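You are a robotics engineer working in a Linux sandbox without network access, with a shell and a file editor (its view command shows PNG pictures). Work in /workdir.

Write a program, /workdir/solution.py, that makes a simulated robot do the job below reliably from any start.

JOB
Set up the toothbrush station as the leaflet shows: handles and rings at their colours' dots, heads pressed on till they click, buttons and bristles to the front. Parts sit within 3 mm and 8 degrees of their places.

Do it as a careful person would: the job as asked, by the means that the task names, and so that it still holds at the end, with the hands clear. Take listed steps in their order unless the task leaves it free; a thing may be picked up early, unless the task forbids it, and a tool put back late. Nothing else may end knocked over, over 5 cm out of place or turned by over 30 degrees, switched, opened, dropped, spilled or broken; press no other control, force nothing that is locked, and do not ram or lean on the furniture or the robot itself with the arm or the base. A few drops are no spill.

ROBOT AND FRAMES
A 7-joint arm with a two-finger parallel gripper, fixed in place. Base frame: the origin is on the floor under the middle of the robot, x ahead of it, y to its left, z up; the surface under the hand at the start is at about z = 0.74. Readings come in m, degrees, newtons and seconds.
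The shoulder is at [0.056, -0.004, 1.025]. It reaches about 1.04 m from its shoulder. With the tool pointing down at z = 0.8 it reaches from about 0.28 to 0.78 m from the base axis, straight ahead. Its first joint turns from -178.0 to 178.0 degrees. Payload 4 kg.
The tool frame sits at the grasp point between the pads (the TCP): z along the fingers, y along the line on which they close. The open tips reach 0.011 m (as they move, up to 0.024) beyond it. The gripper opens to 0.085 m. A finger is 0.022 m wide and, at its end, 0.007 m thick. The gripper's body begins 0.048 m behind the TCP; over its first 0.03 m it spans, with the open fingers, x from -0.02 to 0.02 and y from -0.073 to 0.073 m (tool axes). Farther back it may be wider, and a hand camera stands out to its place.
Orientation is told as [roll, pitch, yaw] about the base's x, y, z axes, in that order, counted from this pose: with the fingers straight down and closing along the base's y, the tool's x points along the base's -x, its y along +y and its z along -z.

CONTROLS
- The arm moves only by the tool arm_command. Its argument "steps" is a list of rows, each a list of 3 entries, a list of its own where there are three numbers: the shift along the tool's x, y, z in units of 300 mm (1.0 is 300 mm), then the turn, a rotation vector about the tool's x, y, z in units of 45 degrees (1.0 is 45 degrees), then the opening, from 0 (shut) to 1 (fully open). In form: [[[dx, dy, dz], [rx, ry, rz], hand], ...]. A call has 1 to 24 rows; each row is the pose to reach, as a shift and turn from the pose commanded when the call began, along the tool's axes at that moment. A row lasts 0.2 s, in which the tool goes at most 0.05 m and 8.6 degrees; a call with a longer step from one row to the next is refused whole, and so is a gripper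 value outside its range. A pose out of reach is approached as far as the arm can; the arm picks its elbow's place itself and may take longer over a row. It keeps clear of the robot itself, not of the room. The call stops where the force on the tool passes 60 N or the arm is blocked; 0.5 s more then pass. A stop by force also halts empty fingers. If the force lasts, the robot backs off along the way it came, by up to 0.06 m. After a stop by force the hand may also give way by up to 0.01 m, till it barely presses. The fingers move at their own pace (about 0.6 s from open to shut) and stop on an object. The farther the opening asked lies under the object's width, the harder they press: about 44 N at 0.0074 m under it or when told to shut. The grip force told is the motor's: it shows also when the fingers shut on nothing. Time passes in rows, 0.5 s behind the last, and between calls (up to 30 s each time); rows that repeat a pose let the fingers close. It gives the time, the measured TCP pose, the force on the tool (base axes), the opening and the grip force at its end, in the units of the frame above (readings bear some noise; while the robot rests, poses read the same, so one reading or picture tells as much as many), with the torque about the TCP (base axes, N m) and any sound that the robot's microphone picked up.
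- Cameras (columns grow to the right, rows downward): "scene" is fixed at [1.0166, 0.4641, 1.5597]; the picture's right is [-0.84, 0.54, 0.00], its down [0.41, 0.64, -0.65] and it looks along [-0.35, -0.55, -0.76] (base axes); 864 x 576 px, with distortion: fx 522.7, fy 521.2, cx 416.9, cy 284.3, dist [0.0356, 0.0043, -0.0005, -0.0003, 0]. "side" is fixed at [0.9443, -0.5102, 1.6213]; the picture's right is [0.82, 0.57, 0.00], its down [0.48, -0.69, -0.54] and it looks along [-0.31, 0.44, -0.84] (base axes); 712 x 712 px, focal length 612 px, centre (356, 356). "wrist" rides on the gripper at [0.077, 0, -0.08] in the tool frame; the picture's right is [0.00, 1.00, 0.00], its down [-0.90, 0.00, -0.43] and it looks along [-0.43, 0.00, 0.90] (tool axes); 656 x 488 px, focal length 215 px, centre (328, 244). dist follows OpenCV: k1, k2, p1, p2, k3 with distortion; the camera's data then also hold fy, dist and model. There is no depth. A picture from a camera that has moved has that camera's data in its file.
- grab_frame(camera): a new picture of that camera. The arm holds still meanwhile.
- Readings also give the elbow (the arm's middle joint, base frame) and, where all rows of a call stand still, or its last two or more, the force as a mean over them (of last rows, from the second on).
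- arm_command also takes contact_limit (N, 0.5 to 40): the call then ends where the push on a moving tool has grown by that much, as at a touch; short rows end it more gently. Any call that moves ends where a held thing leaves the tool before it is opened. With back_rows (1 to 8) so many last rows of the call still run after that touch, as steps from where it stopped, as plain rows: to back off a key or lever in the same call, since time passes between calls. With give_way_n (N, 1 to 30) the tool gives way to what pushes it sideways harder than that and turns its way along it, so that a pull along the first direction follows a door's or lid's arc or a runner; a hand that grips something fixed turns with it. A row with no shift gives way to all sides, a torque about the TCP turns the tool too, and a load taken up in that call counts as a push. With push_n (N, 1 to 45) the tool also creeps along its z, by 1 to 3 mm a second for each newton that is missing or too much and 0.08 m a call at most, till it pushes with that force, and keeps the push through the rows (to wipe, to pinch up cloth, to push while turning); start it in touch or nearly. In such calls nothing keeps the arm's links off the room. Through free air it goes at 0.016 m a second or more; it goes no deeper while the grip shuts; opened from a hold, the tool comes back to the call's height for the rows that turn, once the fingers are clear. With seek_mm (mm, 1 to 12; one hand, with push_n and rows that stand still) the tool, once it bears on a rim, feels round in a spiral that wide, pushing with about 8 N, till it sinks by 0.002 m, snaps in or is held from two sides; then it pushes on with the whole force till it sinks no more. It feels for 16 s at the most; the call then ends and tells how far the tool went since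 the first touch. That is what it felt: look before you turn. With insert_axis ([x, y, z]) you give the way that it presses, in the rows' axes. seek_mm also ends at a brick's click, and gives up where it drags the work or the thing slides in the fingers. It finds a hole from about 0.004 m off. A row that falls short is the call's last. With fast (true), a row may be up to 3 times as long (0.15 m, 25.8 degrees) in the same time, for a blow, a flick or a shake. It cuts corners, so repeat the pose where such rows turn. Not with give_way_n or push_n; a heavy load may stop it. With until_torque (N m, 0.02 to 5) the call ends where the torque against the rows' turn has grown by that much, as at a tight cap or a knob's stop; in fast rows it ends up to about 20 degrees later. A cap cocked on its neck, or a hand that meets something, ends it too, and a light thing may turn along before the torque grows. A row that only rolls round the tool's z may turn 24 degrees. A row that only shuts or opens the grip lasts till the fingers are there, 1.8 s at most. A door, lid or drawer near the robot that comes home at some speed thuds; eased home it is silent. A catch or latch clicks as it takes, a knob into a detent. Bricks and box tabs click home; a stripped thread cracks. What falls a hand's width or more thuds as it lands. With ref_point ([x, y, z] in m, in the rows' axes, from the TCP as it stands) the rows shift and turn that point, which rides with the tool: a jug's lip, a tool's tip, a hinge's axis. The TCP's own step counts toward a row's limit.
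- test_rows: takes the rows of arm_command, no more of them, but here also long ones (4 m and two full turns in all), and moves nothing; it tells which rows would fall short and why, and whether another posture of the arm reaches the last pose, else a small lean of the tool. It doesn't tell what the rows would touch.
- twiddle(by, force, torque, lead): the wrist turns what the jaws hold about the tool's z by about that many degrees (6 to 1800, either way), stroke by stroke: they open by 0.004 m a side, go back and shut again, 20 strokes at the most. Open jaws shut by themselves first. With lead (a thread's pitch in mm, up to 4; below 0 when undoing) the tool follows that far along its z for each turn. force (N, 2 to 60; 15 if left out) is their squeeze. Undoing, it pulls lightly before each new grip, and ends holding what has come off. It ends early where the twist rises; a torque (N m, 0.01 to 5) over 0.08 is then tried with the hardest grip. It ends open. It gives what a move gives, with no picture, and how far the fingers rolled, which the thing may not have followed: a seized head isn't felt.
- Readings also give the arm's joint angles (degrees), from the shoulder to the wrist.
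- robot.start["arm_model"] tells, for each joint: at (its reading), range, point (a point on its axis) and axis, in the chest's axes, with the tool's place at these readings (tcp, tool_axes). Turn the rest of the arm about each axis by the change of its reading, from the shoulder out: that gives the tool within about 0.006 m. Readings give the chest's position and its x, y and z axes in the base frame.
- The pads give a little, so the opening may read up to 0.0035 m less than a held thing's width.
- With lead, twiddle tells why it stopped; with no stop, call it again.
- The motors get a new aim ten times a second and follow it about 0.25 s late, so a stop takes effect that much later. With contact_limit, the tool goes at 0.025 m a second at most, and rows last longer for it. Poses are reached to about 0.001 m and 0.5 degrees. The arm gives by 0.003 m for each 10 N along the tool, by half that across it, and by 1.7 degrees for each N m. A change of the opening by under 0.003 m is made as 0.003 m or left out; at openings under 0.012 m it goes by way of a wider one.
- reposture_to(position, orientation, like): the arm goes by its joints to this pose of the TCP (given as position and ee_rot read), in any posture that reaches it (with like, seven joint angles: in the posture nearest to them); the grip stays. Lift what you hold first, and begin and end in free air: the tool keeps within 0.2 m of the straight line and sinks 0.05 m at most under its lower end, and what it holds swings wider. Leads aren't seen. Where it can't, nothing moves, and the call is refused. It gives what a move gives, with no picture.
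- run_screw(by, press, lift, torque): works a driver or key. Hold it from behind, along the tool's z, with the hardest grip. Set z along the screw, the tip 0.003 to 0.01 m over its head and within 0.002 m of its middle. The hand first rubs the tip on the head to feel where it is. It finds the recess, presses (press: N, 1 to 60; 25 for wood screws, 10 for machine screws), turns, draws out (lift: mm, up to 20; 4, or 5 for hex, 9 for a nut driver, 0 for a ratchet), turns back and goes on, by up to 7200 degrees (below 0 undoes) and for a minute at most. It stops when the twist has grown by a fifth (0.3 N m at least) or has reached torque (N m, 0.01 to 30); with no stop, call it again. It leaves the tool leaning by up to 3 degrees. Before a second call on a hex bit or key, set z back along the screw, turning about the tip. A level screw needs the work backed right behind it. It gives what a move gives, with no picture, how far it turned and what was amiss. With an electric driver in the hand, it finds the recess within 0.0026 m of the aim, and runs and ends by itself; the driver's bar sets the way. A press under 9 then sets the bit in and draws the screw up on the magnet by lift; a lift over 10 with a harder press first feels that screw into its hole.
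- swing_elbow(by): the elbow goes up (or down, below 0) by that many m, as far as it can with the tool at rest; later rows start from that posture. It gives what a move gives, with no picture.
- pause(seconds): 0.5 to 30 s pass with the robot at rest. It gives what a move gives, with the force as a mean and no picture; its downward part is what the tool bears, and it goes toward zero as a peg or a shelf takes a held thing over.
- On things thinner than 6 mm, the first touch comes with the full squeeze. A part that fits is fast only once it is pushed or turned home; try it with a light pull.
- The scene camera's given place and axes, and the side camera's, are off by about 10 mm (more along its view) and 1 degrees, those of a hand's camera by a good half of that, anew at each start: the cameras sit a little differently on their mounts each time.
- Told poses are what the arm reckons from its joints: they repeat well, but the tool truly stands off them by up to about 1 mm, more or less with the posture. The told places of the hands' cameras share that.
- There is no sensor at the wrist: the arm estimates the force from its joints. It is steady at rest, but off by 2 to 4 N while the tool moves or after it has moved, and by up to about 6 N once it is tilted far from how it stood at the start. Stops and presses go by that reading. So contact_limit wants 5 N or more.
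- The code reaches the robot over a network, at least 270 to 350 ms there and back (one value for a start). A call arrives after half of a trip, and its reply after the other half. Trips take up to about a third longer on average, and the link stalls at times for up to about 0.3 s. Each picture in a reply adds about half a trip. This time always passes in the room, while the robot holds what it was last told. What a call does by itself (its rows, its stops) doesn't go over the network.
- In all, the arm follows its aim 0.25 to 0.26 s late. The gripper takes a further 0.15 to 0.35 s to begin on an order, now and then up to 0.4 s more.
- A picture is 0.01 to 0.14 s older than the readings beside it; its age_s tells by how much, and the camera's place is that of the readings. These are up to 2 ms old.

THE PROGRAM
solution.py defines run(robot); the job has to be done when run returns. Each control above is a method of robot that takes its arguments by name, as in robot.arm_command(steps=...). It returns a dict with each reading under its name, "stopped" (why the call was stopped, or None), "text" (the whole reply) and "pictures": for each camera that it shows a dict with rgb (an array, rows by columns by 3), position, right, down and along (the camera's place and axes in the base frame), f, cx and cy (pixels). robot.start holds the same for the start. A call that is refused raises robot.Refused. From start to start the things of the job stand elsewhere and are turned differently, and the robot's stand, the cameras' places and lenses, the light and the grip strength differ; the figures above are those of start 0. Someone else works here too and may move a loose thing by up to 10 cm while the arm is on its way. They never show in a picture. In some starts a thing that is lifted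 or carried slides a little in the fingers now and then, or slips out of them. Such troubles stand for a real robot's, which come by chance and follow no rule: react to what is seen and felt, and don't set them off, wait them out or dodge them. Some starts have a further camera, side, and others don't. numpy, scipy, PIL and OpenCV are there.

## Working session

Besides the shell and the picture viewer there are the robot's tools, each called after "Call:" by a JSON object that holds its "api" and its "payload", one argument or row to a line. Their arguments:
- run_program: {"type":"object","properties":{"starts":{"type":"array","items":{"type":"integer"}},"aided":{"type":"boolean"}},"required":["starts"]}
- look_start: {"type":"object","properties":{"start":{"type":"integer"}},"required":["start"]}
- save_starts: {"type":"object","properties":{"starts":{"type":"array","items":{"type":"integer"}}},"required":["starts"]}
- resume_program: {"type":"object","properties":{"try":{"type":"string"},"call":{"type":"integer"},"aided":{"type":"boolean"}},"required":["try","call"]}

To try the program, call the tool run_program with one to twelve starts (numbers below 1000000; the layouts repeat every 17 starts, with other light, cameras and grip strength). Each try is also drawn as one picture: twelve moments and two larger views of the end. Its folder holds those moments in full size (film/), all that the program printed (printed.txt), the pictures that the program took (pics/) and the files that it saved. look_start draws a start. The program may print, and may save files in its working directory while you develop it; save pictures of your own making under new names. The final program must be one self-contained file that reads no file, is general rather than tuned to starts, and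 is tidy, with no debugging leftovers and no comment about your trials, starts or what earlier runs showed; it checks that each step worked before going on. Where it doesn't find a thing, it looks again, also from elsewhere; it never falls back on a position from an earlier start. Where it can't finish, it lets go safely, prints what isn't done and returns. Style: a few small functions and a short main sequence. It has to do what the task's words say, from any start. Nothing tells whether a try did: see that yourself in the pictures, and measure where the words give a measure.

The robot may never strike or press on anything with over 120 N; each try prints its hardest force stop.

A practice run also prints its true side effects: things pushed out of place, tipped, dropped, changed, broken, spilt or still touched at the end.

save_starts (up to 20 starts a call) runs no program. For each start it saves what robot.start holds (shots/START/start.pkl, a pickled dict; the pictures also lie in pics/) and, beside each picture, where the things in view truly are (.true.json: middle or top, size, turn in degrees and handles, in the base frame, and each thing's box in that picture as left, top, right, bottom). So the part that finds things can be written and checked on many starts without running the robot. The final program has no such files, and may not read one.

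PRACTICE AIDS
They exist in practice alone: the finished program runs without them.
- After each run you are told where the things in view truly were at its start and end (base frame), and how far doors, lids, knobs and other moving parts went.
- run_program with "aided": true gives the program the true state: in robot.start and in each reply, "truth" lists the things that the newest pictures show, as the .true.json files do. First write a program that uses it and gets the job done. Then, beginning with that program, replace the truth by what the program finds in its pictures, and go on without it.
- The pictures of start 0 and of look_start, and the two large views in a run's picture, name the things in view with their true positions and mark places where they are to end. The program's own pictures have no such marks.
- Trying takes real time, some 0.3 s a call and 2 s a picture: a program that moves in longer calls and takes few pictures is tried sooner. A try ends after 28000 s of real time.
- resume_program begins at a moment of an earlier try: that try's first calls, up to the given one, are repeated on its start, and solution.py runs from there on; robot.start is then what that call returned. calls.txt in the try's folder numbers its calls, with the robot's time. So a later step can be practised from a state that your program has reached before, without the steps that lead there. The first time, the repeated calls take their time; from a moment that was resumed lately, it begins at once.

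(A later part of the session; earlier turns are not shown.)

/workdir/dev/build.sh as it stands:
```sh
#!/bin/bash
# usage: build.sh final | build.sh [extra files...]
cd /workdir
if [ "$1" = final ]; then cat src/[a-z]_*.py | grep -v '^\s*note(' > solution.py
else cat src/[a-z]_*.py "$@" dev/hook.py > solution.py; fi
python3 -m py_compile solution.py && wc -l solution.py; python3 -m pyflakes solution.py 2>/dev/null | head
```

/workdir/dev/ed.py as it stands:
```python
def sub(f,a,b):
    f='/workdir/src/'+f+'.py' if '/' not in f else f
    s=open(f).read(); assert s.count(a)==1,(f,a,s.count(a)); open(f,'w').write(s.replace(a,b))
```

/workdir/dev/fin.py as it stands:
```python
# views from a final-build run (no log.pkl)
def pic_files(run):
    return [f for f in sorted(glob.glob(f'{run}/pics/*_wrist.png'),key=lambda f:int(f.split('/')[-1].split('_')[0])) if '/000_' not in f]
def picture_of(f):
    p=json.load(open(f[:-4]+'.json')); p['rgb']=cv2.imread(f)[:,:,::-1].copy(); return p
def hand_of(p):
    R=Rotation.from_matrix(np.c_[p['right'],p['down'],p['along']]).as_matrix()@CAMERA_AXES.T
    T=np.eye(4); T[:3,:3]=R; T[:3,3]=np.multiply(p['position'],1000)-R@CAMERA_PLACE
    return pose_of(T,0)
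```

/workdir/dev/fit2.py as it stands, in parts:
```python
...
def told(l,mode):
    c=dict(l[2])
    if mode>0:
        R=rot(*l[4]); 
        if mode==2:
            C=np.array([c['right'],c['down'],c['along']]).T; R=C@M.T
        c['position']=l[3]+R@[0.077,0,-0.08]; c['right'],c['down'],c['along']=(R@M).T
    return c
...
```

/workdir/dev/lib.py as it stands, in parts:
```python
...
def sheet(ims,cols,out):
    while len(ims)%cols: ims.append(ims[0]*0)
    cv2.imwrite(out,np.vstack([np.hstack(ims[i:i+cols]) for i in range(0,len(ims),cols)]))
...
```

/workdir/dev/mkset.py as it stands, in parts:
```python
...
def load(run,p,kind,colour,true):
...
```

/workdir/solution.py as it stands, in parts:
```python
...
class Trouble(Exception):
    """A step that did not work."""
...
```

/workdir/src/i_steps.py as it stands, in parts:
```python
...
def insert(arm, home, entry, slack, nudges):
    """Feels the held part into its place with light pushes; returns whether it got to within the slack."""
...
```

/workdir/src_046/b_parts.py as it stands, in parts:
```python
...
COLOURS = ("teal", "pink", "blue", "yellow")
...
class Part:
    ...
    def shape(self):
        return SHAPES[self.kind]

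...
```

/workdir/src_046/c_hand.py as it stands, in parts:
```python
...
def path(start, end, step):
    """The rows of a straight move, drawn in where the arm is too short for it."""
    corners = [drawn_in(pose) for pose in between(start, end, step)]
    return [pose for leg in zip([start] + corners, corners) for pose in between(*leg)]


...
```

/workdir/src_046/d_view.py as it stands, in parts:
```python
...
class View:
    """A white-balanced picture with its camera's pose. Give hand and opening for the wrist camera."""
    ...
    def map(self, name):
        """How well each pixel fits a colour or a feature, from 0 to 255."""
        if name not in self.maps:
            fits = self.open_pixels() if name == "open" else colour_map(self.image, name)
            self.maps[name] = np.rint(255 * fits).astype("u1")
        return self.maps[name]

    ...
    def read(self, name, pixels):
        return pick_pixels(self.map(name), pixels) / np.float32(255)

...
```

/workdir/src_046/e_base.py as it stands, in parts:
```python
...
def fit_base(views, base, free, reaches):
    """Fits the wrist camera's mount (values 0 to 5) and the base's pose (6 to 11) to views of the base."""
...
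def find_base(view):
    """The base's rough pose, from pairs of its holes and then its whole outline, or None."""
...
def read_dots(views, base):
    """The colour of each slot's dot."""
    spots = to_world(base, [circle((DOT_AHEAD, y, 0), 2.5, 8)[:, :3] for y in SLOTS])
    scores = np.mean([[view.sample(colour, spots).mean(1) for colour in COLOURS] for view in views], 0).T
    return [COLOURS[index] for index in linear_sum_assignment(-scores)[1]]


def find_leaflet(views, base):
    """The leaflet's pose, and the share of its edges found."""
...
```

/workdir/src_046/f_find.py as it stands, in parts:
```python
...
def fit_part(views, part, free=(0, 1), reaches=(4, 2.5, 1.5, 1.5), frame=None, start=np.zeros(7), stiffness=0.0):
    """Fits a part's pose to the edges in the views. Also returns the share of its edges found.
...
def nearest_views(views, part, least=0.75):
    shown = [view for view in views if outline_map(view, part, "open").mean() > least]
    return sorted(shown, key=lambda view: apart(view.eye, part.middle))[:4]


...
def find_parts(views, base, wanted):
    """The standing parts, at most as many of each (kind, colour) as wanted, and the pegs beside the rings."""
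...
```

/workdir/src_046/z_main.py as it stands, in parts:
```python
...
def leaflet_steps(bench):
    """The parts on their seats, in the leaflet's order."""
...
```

Call:
{"api": "save_starts", "payload": {
  "starts": [760,761,762,763,764,765,766,767,768,769,770,771,772,773,774,775,776,777,778,779]
}}

```text
shots/760: start.pkl, pics/000_scene.true.json, pics/000_wrist.true.json, pics/000_side.true.json
shots/761: start.pkl, pics/000_scene.true.json, pics/000_wrist.true.json, pics/000_side.true.json
shots/762: start.pkl, pics/000_scene.true.json, pics/000_wrist.true.json, pics/000_side.true.json
shots/763: start.pkl, pics/000_scene.true.json, pics/000_wrist.true.json, pics/000_side.true.json
shots/764: start.pkl, pics/000_scene.true.json, pics/000_wrist.true.json, pics/000_side.true.json
shots/765: start.pkl, pics/000_scene.true.json, pics/000_wrist.true.json, pics/000_side.true.json
shots/766: start.pkl, pics/000_scene.true.json, pics/000_wrist.true.json, pics/000_side.true.json
shots/767: start.pkl, pics/000_scene.true.json, pics/000_wrist.true.json, pics/000_side.true.json
shots/768: start.pkl, pics/000_scene.true.json, pics/000_wrist.true.json, pics/000_side.true.json
shots/769: start.pkl, pics/000_scene.true.json, pics/000_wrist.true.json, pics/000_side.true.json
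shots/770: start.pkl, pics/000_scene.true.json, pics/000_wrist.true.json, pics/000_side.true.json
shots/771: start.pkl, pics/000_scene.true.json, pics/000_wrist.true.json, pics/000_side.true.json
shots/772: start.pkl, pics/000_scene.true.json, pics/000_wrist.true.json, pics/000_side.true.json
shots/773: start.pkl, pics/000_scene.true.json, pics/000_wrist.true.json, pics/000_side.true.json
shots/774: start.pkl, pics/000_scene.true.json, pics/000_wrist.true.json, pics/000_side.true.json
shots/775: start.pkl, pics/000_scene.true.json, pics/000_wrist.true.json, pics/000_side.true.json
shots/776: start.pkl, pics/000_scene.true.json, pics/000_wrist.true.json, pics/000_side.true.json
shots/777: start.pkl, pics/000_scene.true.json, pics/000_wrist.true.json, pics/000_side.true.json
shots/778: start.pkl, pics/000_scene.true.json, pics/000_wrist.true.json, pics/000_side.true.json
shots/779: start.pkl, pics/000_scene.true.json, pics/000_wrist.true.json, pics/000_side.true.json
```

Call:
{"api": "save_starts", "payload": {
  "starts": [780,781,782,783,784,785,786,787,788,789,790,791,792,793,794,795,796,797,798,624]
}}

```text
shots/780: start.pkl, pics/000_scene.true.json, pics/000_wrist.true.json, pics/000_side.true.json
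shots/781: start.pkl, pics/000_scene.true.json, pics/000_wrist.true.json, pics/000_side.true.json
shots/782: start.pkl, pics/000_scene.true.json, pics/000_wrist.true.json, pics/000_side.true.json
shots/783: start.pkl, pics/000_scene.true.json, pics/000_wrist.true.json, pics/000_side.true.json
shots/784: start.pkl, pics/000_scene.true.json, pics/000_wrist.true.json, pics/000_side.true.json
shots/785: start.pkl, pics/000_scene.true.json, pics/000_wrist.true.json, pics/000_side.true.json
shots/786: start.pkl, pics/000_scene.true.json, pics/000_wrist.true.json, pics/000_side.true.json
shots/787: start.pkl, pics/000_scene.true.json, pics/000_wrist.true.json, pics/000_side.true.json
shots/788: start.pkl, pics/000_scene.true.json, pics/000_wrist.true.json, pics/000_side.true.json
shots/789: start.pkl, pics/000_scene.true.json, pics/000_wrist.true.json, pics/000_side.true.json
shots/790: start.pkl, pics/000_scene.true.json, pics/000_wrist.true.json, pics/000_side.true.json
shots/791: start.pkl, pics/000_scene.true.json, pics/000_wrist.true.json, pics/000_side.true.json
shots/792: start.pkl, pics/000_scene.true.json, pics/000_wrist.true.json, pics/000_side.true.json
shots/793: start.pkl, pics/000_scene.true.json, pics/000_wrist.true.json, pics/000_side.true.json
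shots/794: start.pkl, pics/000_scene.true.json, pics/000_wrist.true.json, pics/000_side.true.json
shots/795: start.pkl, pics/000_scene.true.json, pics/000_wrist.true.json, pics/000_side.true.json
shots/796: start.pkl, pics/000_scene.true.json, pics/000_wrist.true.json, pics/000_side.true.json
shots/797: start.pkl, pics/000_scene.true.json, pics/000_wrist.true.json, pics/000_side.true.json
shots/798: start.pkl, pics/000_scene.true.json, pics/000_wrist.true.json, pics/000_side.true.json
shots/624: start.pkl, pics/000_scene.true.json, pics/000_wrist.true.json, pics/000_side.true.json
```

```bash
cd /workdir; cat > dev/t_light2.py <<'E'
exec(open('/workdir/dev/lib.py').read())
rows=[]
for d in glob.glob('/workdir/shots/*'):
    s=int(d.split('/')[-1]); st=pickle.load(open(d+'/start.pkl','rb'))
    im=st['pictures']['wrist']['rgb'].astype('f4')/255
    p=im[455:485,280:380].reshape(-1,3).mean(0)
    high=im.max(2); clip=(high>0.985).mean()
    gray=cv2.cvtColor(im,cv2.COLOR_RGB2GRAY)
    noise=np.median(np.abs(cv2.Laplacian(gray,-1)))*255
    sharp=np.percentile(np.abs(cv2.Laplacian(gray,-1)),99.5)*255
    rows.append((s,*p,clip,noise,sharp,np.percentile(high,90),im.shape[0],st['pictures']['wrist']['f']))
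rows=np.array(rows)
for name,key in (('clip',rows[:,4]),('palm',rows[:,2]),('level',rows[:,7]),('r/b',rows[:,1]/rows[:,3]),('g/rb',rows[:,2]/np.sqrt(rows[:,1]*rows[:,3])),('noise',rows[:,5]),('sharp',rows[:,6]),('f',rows[:,9])):
    o=np.argsort(key); print(name,'low',[(int(rows[i,0]),float(round(key[i],2))) for i in o[:6]],'\n   high',[(int(rows[i,0]),float(round(key[i],2))) for i in o[-8:]],'median',np.median(key).round(2))
print(len(rows),Counter(rows[:,8]))
E
python3 dev/t_light2.py
```

```text
clip low [(776, 0.0), (3, 0.0), (381, 0.0), (396, 0.0), (341, 0.0), (747, 0.0)] 
   high [(355, 0.01), (759, 0.01), (380, 0.01), (357, 0.03), (624, 0.04), (333, 0.04), (217, 0.05), (793, 0.66)] median 0.0
palm low [(754, 0.03), (306, 0.04), (716, 0.04), (300, 0.04), (776, 0.04), (13, 0.04)] 
   high [(721, 0.17), (717, 0.17), (340, 0.17), (769, 0.18), (741, 0.18), (378, 0.19), (217, 0.21), (793, 0.43)] median 0.1
level low [(772, 0.58), (747, 0.6), (328, 0.6), (754, 0.61), (707, 0.61), (776, 0.61)] 
   high [(749, 0.91), (624, 0.91), (380, 0.93), (357, 0.93), (333, 0.94), (753, 0.94), (217, 0.96), (793, 1.0)] median 0.76
r/b low [(340, 0.93), (378, 0.95), (383, 1.0), (349, 1.04), (721, 1.04), (769, 1.04)] 
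   high [(787, 1.92), (716, 1.96), (748, 1.98), (734, 1.98), (766, 2.03), (13, 2.04), (624, 2.31), (306, 2.76)] median 1.39
g/rb low [(347, 0.96), (397, 0.97), (364, 0.97), (375, 0.98), (332, 0.98), (392, 0.98)] 
   high [(745, 1.1), (712, 1.1), (217, 1.1), (10, 1.11), (774, 1.12), (741, 1.12), (769, 1.12), (340, 1.12)] median 1.02
noise low [(757, 1.7), (328, 1.83), (384, 1.87), (730, 1.93), (338, 1.99), (707, 1.99)] 
   high [(307, 5.87), (759, 6.01), (4, 6.05), (335, 6.1), (345, 6.11), (379, 6.22), (787, 6.3), (313, 6.56)] median 3.19
sharp low [(701, 31.68), (716, 33.58), (758, 34.29), (757, 35.3), (329, 36.95), (384, 38.4)] 
   high [(718, 249.55), (351, 252.81), (795, 256.82), (313, 267.39), (393, 273.56), (727, 278.94), (720, 282.44), (709, 299.04)] median 101.1
f low [(753, 214.8), (776, 214.8), (3, 214.8), (779, 214.8), (784, 214.8), (308, 214.8)] 
   high [(727, 214.8), (1, 214.8), (723, 214.8), (397, 214.8), (312, 214.8), (391, 214.8), (798, 214.8), (788, 214.8)] median 214.8
217 Counter({np.float64(488.0): 217})
```

```bash
cd /workdir; python3 - <<'E'
import cv2,numpy as np
ims=[]
for s,c in ((793,'wrist'),(793,'scene'),(624,'wrist'),(701,'wrist'),(716,'wrist'),(754,'wrist'),(709,'wrist'),(787,'wrist'),(340,'wrist')):
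    im=cv2.resize(cv2.imread(f'shots/{s}/pics/000_{c}.png'),(520,387)); cv2.putText(im,f'{s} {c}',(3,16),0,0.6,(0,0,255),2); ims.append(im)
cv2.imwrite('v/a.png',np.vstack([np.hstack(ims[i:i+3]) for i in (0,3,6)]))
E
```

```text
(no output)
```

View /workdir/v/a.png

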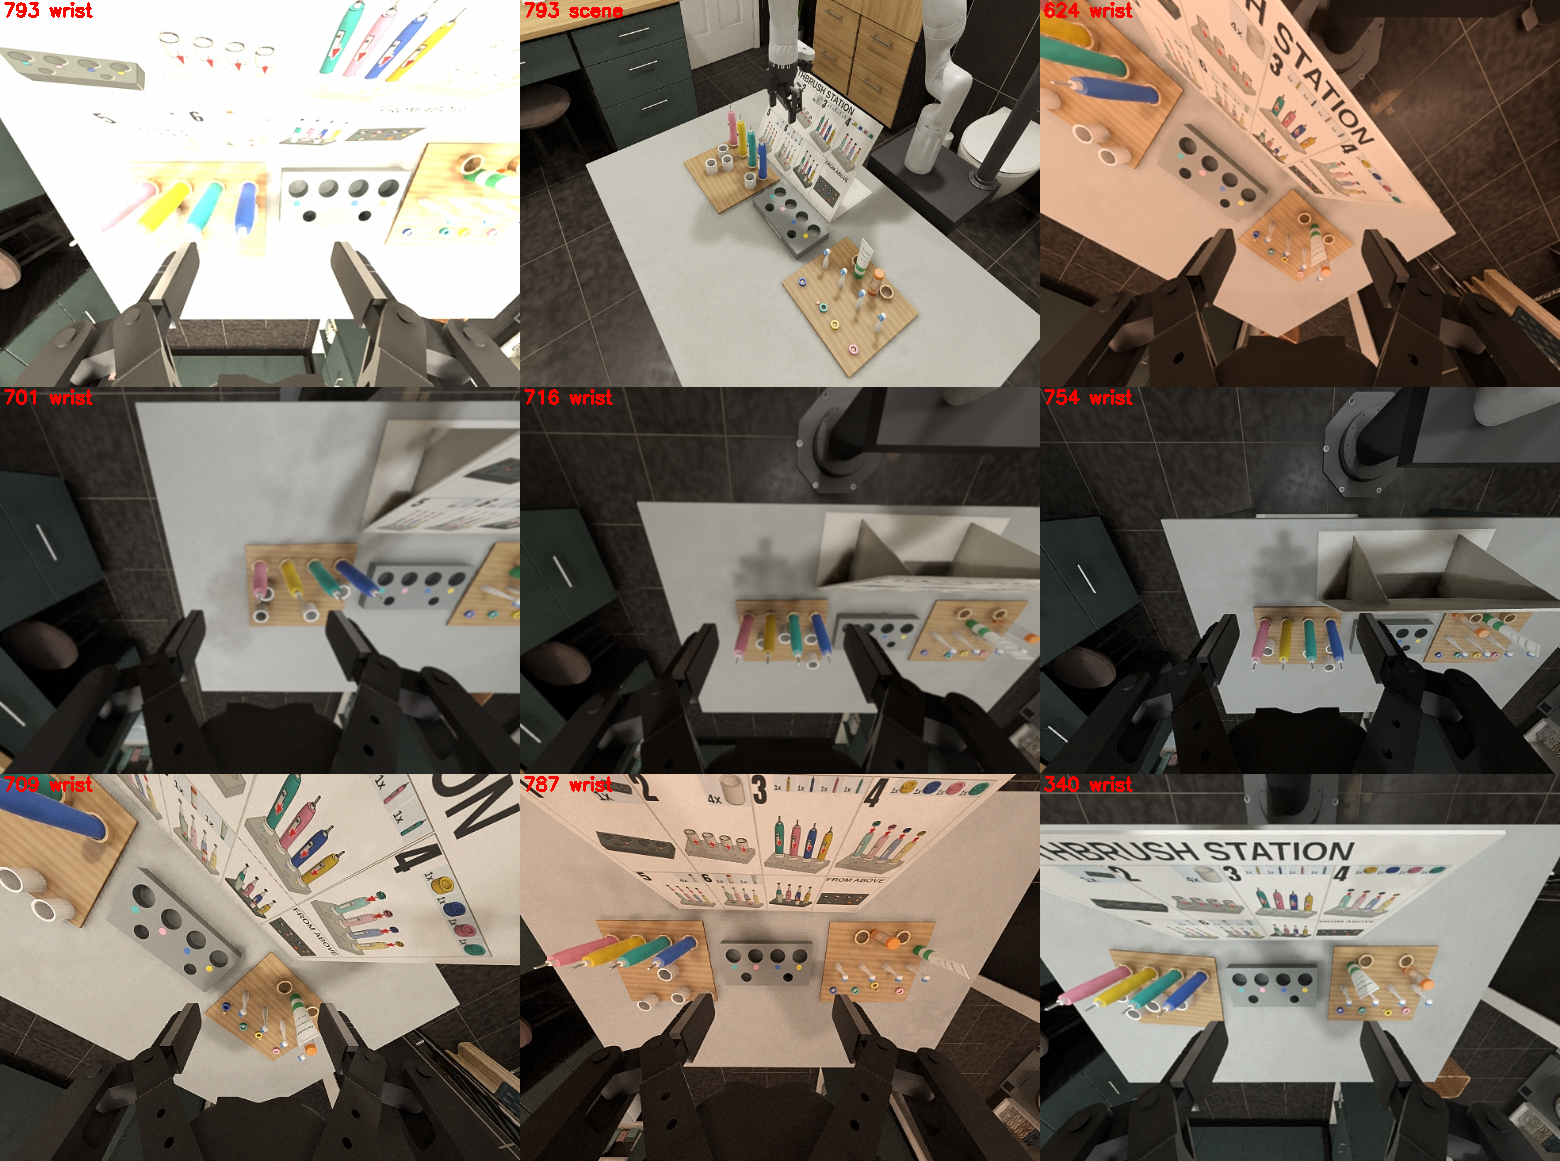

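```bash
cd /workdir; cat > dev/t_wb3.py <<'E'
exec(open('/workdir/dev/lib.py').read()); exec(open('/workdir/dev/fin.py').read())
def note(*a): pass
for d in sys.argv[1:]:
    fs=pic_files('/workdir/runs/'+d)[:260]; A=[];B=[];C=[]
    for f in fs:
        im=cv2.GaussianBlur(cv2.imread(f)[:,:,::-1].astype('f4')/255,(0,0),0.6)
        px=im[::4,::4]
        a=np.median(im[455:485,280:380],(0,1)); A.append(a[0]/a[2])
        b=np.percentile(px[-25:].reshape(-1,3),40,0); B.append([b[0]/b[2],b[1]/np.sqrt(b[0]*b[2]),b[1]])
    B=np.array(B)
    print(d,len(fs),'palm',np.percentile(A,[0,5,50,95,100]).round(2),'low',np.percentile(B[:,0],[0,5,50,95,100]).round(2),np.percentile(B[:,1],[0,50,100]).round(2),np.percentile(B[:,2],[0,50,100]).round(2))
E
python3 dev/t_wb3.py 046_start624 046_start617 046_start619 046_start621 027_start306 027_start217 027_start368 032_start415 039_start605
```

```text
046_start624 260 palm [1.81 1.88 1.92 1.97 2.12] low [1.77 1.88 1.94 2.   2.07] [0.98 0.99 1.01] [0.12 0.15 0.21]
046_start617 104 palm [1.18 1.2  1.25 1.35 1.67] low [1.17 1.21 1.26 1.39 1.42] [1.01 1.03 1.08] [0.08 0.11 0.16]
046_start619 104 palm [1.25 1.27 1.33 1.45 1.78] low [1.22 1.28 1.33 1.5  1.57] [1.01 1.02 1.09] [0.06 0.09 0.12]
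046_start621 92 palm [0.76 1.19 1.34 1.69 2.49] low [1.34 1.36 1.42 1.54 1.73] [0.99 1.   1.05] [0.1  0.13 0.18]
027_start306 92 palm [1.49 1.53 1.6  1.76 2.16] low [1.46 1.49 1.6  1.73 1.76] [1.01 1.02 1.05] [0.08 0.11 0.18]
027_start217 92 palm [1.   1.08 1.21 1.47 1.74] low [1.09 1.22 1.26 1.31 1.38] [1.   1.01 1.03] [0.13 0.19 0.34]
027_start368 92 palm [1.35 1.37 1.42 1.55 1.78] low [1.34 1.38 1.43 1.51 1.63] [0.99 1.   1.03] [0.08 0.09 0.13]
032_start415 65 palm [0.95 0.97 1.   1.03 1.07] low [0.95 0.98 1.   1.03 1.05] [1.02 1.04 1.06] [0.16 0.19 0.27]
039_start605 92 palm [1.29 1.33 1.42 1.59 1.97] low [1.29 1.34 1.42 1.59 1.67] [1.03 1.04 1.1 ] [0.06 0.08 0.13]
```

```bash
cd /workdir; python3 - <<'E'
import sys; sys.path.insert(0,'dev')
from ed import sub
sub('d_view','''    """The picture scaled so that its light grey surfaces come out neutral and equally bright; glare stays white."""
    image = cv2.GaussianBlur(np.asarray(rgb, "f4") / 255, (0, 0), 0.6)
    pixels = image[::4, ::4].reshape(-1, 3)
    high = pixels.max(1)
    grey = pixels[(high > 0.6 * np.percentile(high, 95)) & (high - pixels.min(1) < 0.24 * high)]
''','''    """The picture scaled so that its light grey surfaces come out neutral and equally bright; glare stays white.

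    The dark hand along the picture's lower edge gives a first idea of the colour cast, by which grey is told.
    """
    image = cv2.GaussianBlur(np.asarray(rgb, "f4") / 255, (0, 0), 0.6)
    pixels = image[::4, ::4].reshape(-1, 3)
    rough = pixels / np.sqrt(np.percentile(pixels[-len(pixels) // 5:], 40, 0) + 0.002)
    high = rough.max(1)
    grey = pixels[(high > 0.6 * np.percentile(high, 95)) & (high - rough.min(1) < 0.24 * high)]
''')
E
cat >> dev/fin.py <<'E'
def fin_views(run,ids,mount=np.zeros(6),opening=85):
    fs=pic_files(run); out=[]
    for i in ids:
        p=picture_of(fs[i-1]); out.append(View(p,hand_of(p),opening,mount))
    return out
def fin_base(run):
    V=fin_views(run,range(2,10)); base=find_base(V[0])
    base,share=fit_base(V,base,(0,1,2,3,4,5,6,7,8,11),(12,12,8,5,3,2,1.5,1.5))
    return V,base,share
E
cat > dev/t_624.py <<'E'
exec(open('/workdir/dev/lib.py').read()); exec(open('/workdir/dev/fin.py').read())
import time
def note(*a): pass
run='/workdir/runs/'+sys.argv[1]
V,base,share=fin_base(run); mount=V[0].mount
print(base.round(1),mount.round(1),share,read_dots(V,base),find_leaflet(V,base))
class B: pass
b=B(); b.base=base; b.colours=COLOURS; steps=leaflet_steps(b)
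for first in map(int,sys.argv[2:]):
    S=fin_views(run,range(first,first+11),mount); t=time.time()
    new=find_parts(S,base,Counter(s.name for s in steps))
    print(first,round(time.time()-t),'s missing',Counter(s.name for s in steps)-Counter(p.name for p in new))
    for p in new: print('  ',p,p.pose[[0,1,2,5]].round(1),round(fit_part(nearest_views(S,p),p)[1],2))
sheet([(np.clip(v.image,0,1)*300).clip(0,255).astype('u1')[:,:,::-1] for v in (S[2],S[8],V[4],S[5])],2,'/workdir/v/a.png')
E
python3 dev/t_624.py 046_start624 10
```

```text
[ 468.6 -368.5  767.1    0.     0.   -45. ] [-1.1 -0.6 -1.  -0.  -0.5  0.3] 0.9901823281907434 ['teal', 'pink', 'blue', 'yellow'] (array([ 392.44424752, -298.19498589,  744.4647583 ,    0.        ,  -29.6       ,  -44.86673448]), np.float64(0.9194444444444444))
10 44 s missing Counter()
   cup [ 232.2 -648.4  747.1  -45. ] 0.98
   cup [ 316.9 -699.4  747.1  -45. ] 0.96
   cup [ 383.4 -627.3  747.1  -45. ] 0.94
   cup [ 430.9 -598.4  747.1  -45. ] 0.91
   teal handle [ 266.6 -524.1  747.1  -44.9] 0.8
   pink handle [ 175.8 -614.6  747.1  -44.4] 0.83
   blue handle [ 312.  -478.9  747.1  -45.5] 0.82
   yellow handle [ 221.3 -569.4  747.1  -44.1] 0.87
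   teal ring [ 726.6 -268.8  747.1  -45. ] 0.94
   pink ring [ 816.9 -178.6  747.1  -45. ] 0.9
   blue ring [ 660.7 -307.7  747.1  -45. ] 0.93
   yellow ring [ 754.8 -227.8  747.1  -45. ] 0.91
   head [ 624.9 -257.4  747.1  315. ] 0.87
   head [ 669.9 -212.3  747.1  314.8] 0.86
   head [ 715.5 -167.1  747.1  316.4] 0.83
   head [ 760.8 -121.9  747.1  -44.5] 0.85
   timer [ 722.  -111.   747.1  -45. ] 0.84
   tube [ 637.5 -138.6  747.1   39. ] 0.88
   peg [ 681.3 -314.   747.1  -45. ] 0.99
   peg [ 771.6 -223.8  747.1  -45. ] 0.97
   peg [ 739.8 -265.3  747.1  -45. ] 0.68
```

View /workdir/v/a.png

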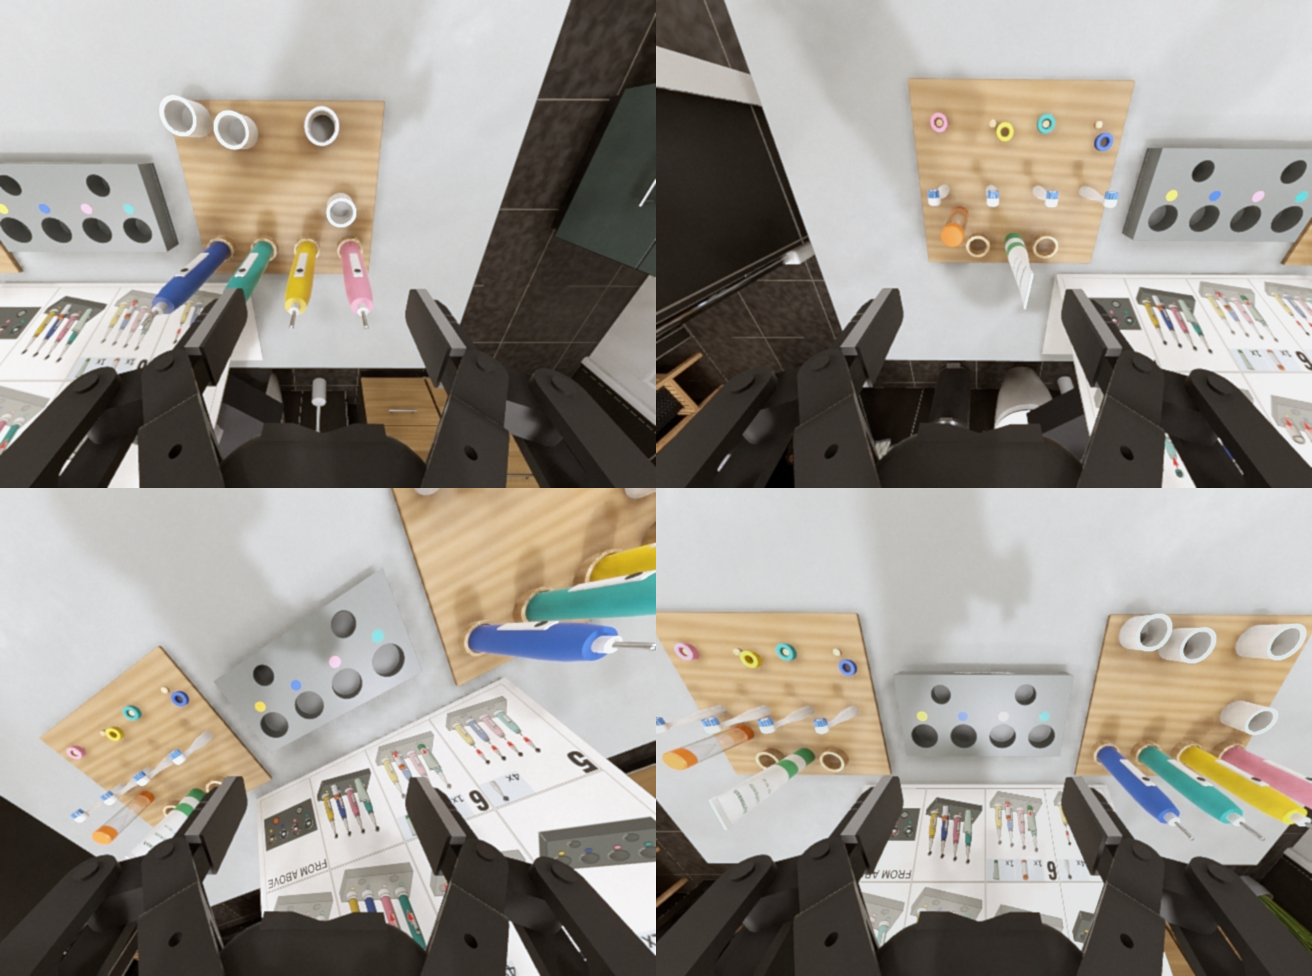

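```bash
cd /workdir; cat > dev/t_wb4.py <<'E'
exec(open('/workdir/dev/lib.py').read()); exec(open('/workdir/dev/fin.py').read())
def gains(rgb,new):
    image = cv2.GaussianBlur(np.asarray(rgb, "f4") / 255, (0, 0), 0.6)
    pixels = image[::4, ::4].reshape(-1, 3)
    rough = pixels / np.sqrt(np.percentile(pixels[-len(pixels) // 5:], 40, 0) + 0.002) if new else pixels
    high = rough.max(1)
    grey = pixels[(high > 0.6 * np.percentile(high, 95)) & (high - rough.min(1) < 0.24 * high)]
    return (0.7 / np.median(grey, 0) if len(grey) > 50 else np.ones(3)),len(grey)
for d in sorted(glob.glob('/workdir/runs/027_*')+glob.glob('/workdir/runs/046_*')+glob.glob('/workdir/runs/032_*')):
    D=[];N=[];G=[]
    for f in pic_files(d)[:100]:
        im=cv2.imread(f)[:,:,::-1]; (a,n0),(b,n1)=gains(im,0),gains(im,1); D.append(np.abs(np.log(a/b)).max()); N.append(n1); G.append([a[0]/a[2],b[0]/b[2]])
    G=np.array(G)
    print(d[-12:],'diff',np.percentile(D,[50,90,100]).round(3),'n',min(N),'old r/b',np.percentile(G[:,0],[0,50,100]).round(2),'new',np.percentile(G[:,1],[0,50,100]).round(2))
out=[]
for d in glob.glob('/workdir/shots/*'):
    st=pickle.load(open(d+'/start.pkl','rb'))
    for c,p in st['pictures'].items():
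        (a,n0),(b,n1)=gains(p['rgb'],0),gains(p['rgb'],1); out.append((round(float(np.abs(np.log(a/b)).max()),2),d.split('/')[-1],c,n0,n1))
print(sorted(out)[-14:]); print(sorted(out,key=lambda o:o[4])[:8])
E
python3 dev/t_wb4.py; cat dev/t_base3.py | head -30
```

```text
027_start217 diff [0.001 0.003 0.029] n 8603 old r/b [0.88 0.9  0.91] new [0.85 0.9  0.91]
027_start306 diff [0.014 0.037 0.051] n 8792 old r/b [0.79 0.79 0.8 ] new [0.77 0.79 0.8 ]
027_start313 diff [0.004 0.013 0.044] n 8283 old r/b [0.95 0.97 0.98] new [0.91 0.97 0.98]
027_start328 diff [0.002 0.006 0.014] n 8281 old r/b [0.88 0.9  0.91] new [0.87 0.9  0.91]
027_start329 diff [0.002 0.005 0.012] n 8436 old r/b [0.85 0.86 0.87] new [0.84 0.86 0.87]
027_start333 diff [0.002 0.004 0.007] n 7186 old r/b [0.87 0.88 0.89] new [0.86 0.88 0.89]
027_start337 diff [0.002 0.007 0.028] n 7324 old r/b [0.92 0.94 0.95] new [0.88 0.94 0.95]
027_start357 diff [0.002 0.004 0.011] n 7308 old r/b [0.85 0.87 0.88] new [0.84 0.87 0.88]
027_start368 diff [0.004 0.011 0.061] n 6757 old r/b [0.82 0.84 0.84] new [0.8  0.84 0.84]
032_start409 diff [0.001 0.004 0.011] n 8211 old r/b [0.85 0.87 0.88] new [0.84 0.87 0.88]
032_start410 diff [0.001 0.002 0.013] n 8073 old r/b [0.91 0.93 0.94] new [0.91 0.93 0.94]
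032_start411 diff [0.001 0.002 0.009] n 8091 old r/b [0.9  0.93 0.94] new [0.89 0.93 0.94]
032_start412 diff [0.001 0.003 0.014] n 7120 old r/b [0.88 0.91 0.91] new [0.88 0.91 0.91]
032_start413 diff [0.001 0.002 0.01 ] n 8490 old r/b [0.89 0.9  0.9 ] new [0.88 0.9  0.9 ]
032_start414 diff [0.002 0.003 0.006] n 8686 old r/b [0.86 0.87 0.89] new [0.86 0.87 0.89]
032_start415 diff [0.001 0.004 0.009] n 9290 old r/b [0.99 1.08 1.1 ] new [0.99 1.08 1.1 ]
032_start416 diff [0.002 0.007 0.032] n 6037 old r/b [0.86 0.89 0.9 ] new [0.84 0.89 0.9 ]
032_start417 diff [0.001 0.003 0.005] n 7138 old r/b [0.88 0.89 0.91] new [0.88 0.89 0.91]
046_start617 diff [0.001 0.003 0.007] n 8520 old r/b [0.91 0.92 0.93] new [0.9  0.92 0.93]
046_start618 diff [0.003 0.007 0.019] n 8616 old r/b [0.82 0.85 0.86] new [0.82 0.85 0.86]
046_start619 diff [0.001 0.003 0.025] n 8082 old r/b [0.86 0.89 0.9 ] new [0.85 0.89 0.9 ]
046_start620 diff [0.001 0.002 0.026] n 5528 old r/b [0.87 0.89 0.9 ] new [0.87 0.89 0.9 ]
046_start621 diff [0.004 0.012 0.023] n 8185 old r/b [0.81 0.83 0.84] new [0.79 0.83 0.84]
046_start622 diff [0.002 0.006 0.023] n 6692 old r/b [0.83 0.85 0.86] new [0.81 0.85 0.86]
046_start623 diff [0.003 0.007 0.032] n 4700 old r/b [0.85 0.86 0.87] new [0.83 0.86 0.87]
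046_start624 diff [0.248 0.326 0.372] n 7798 old r/b [0.77 1.   1.01] new [0.64 0.66 0.66]
046_start625 diff [0.004 0.009 0.021] n 8032 old r/b [0.82 0.83 0.84] new [0.81 0.83 0.84]
[(0.01, '776', 'wrist', 6874, 7075), (0.01, '777', 'scene', 12807, 13819), (0.01, '777', 'wrist', 7117, 7375), (0.02, '327', 'scene', 9850, 14111), (0.02, '345', 'side', 14618, 17713), (0.03, '377', 'side', 12491, 17388), (0.03, '398', 'wrist', 6577, 8821), (0.03, '751', 'wrist', 5351, 6524), (0.04, '745', 'scene', 6249, 14140), (0.04, '796', 'wrist', 3833, 4769), (0.05, '306', 'wrist', 3771, 4890), (0.06, '787', 'wrist', 988, 10378), (0.09, '326', 'side', 1763, 17257), (0.21, '624', 'wrist', 20, 7125)]
[(0.04, '796', 'wrist', 3833, 4769), (0.01, '740', 'wrist', 4595, 4773), (0.01, '754', 'wrist', 4661, 4829), (0.01, '748', 'wrist', 4550, 4851), (0.05, '306', 'wrist', 3771, 4890), (0.0, '314', 'wrist', 4832, 4994), (0.01, '369', 'wrist', 4870, 5038), (0.01, '365', 'wrist', 4929, 5144)]
exec(open('/workdir/dev/lib.py').read())
last=[]
def note(*a): last[:]=a
part=int(sys.argv[1])
for d in sorted(glob.glob('/workdir/runs/01[1237]_*')+glob.glob('/workdir/runs/021_*'))[part::2]:
    try: B=mount_of(d)[1]
    except Exception as e: B=upright([543,-80,768])
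    try: views=wrist_views(d,only=range(7 if '217' in d else 2))
    except Exception as e: print(d,'x'); continue
    o=[]
    for v in views[:7]:
        if v is None: continue
        b=find_base(v); sh=last[1]
        o.append((None if b is None else (b-B)[[0,1,5]].round(0).tolist(),sh[-1:],[x for x in sh if x<0.8][-1:]))
    print(d[-12:],*o,flush=True)
```

```bash
cd /workdir; cat > dev/m_cap.py <<'E'


_survey, _surveys = survey, [0]


def survey(bench, steps):
    _surveys[0] += 1
    if _surveys[0] > 4 or _surveys[0] > 2 and _missing[0] > 1:
        raise Trouble("dev cap")
    _survey(bench, steps)
    _missing[0] += bool(Counter(p.name for p in steps) - Counter(p.name for p in bench.loose))


_missing = [0]
E
dev/build.sh dev/m_cap.py
```

```text
1609 solution.py
```

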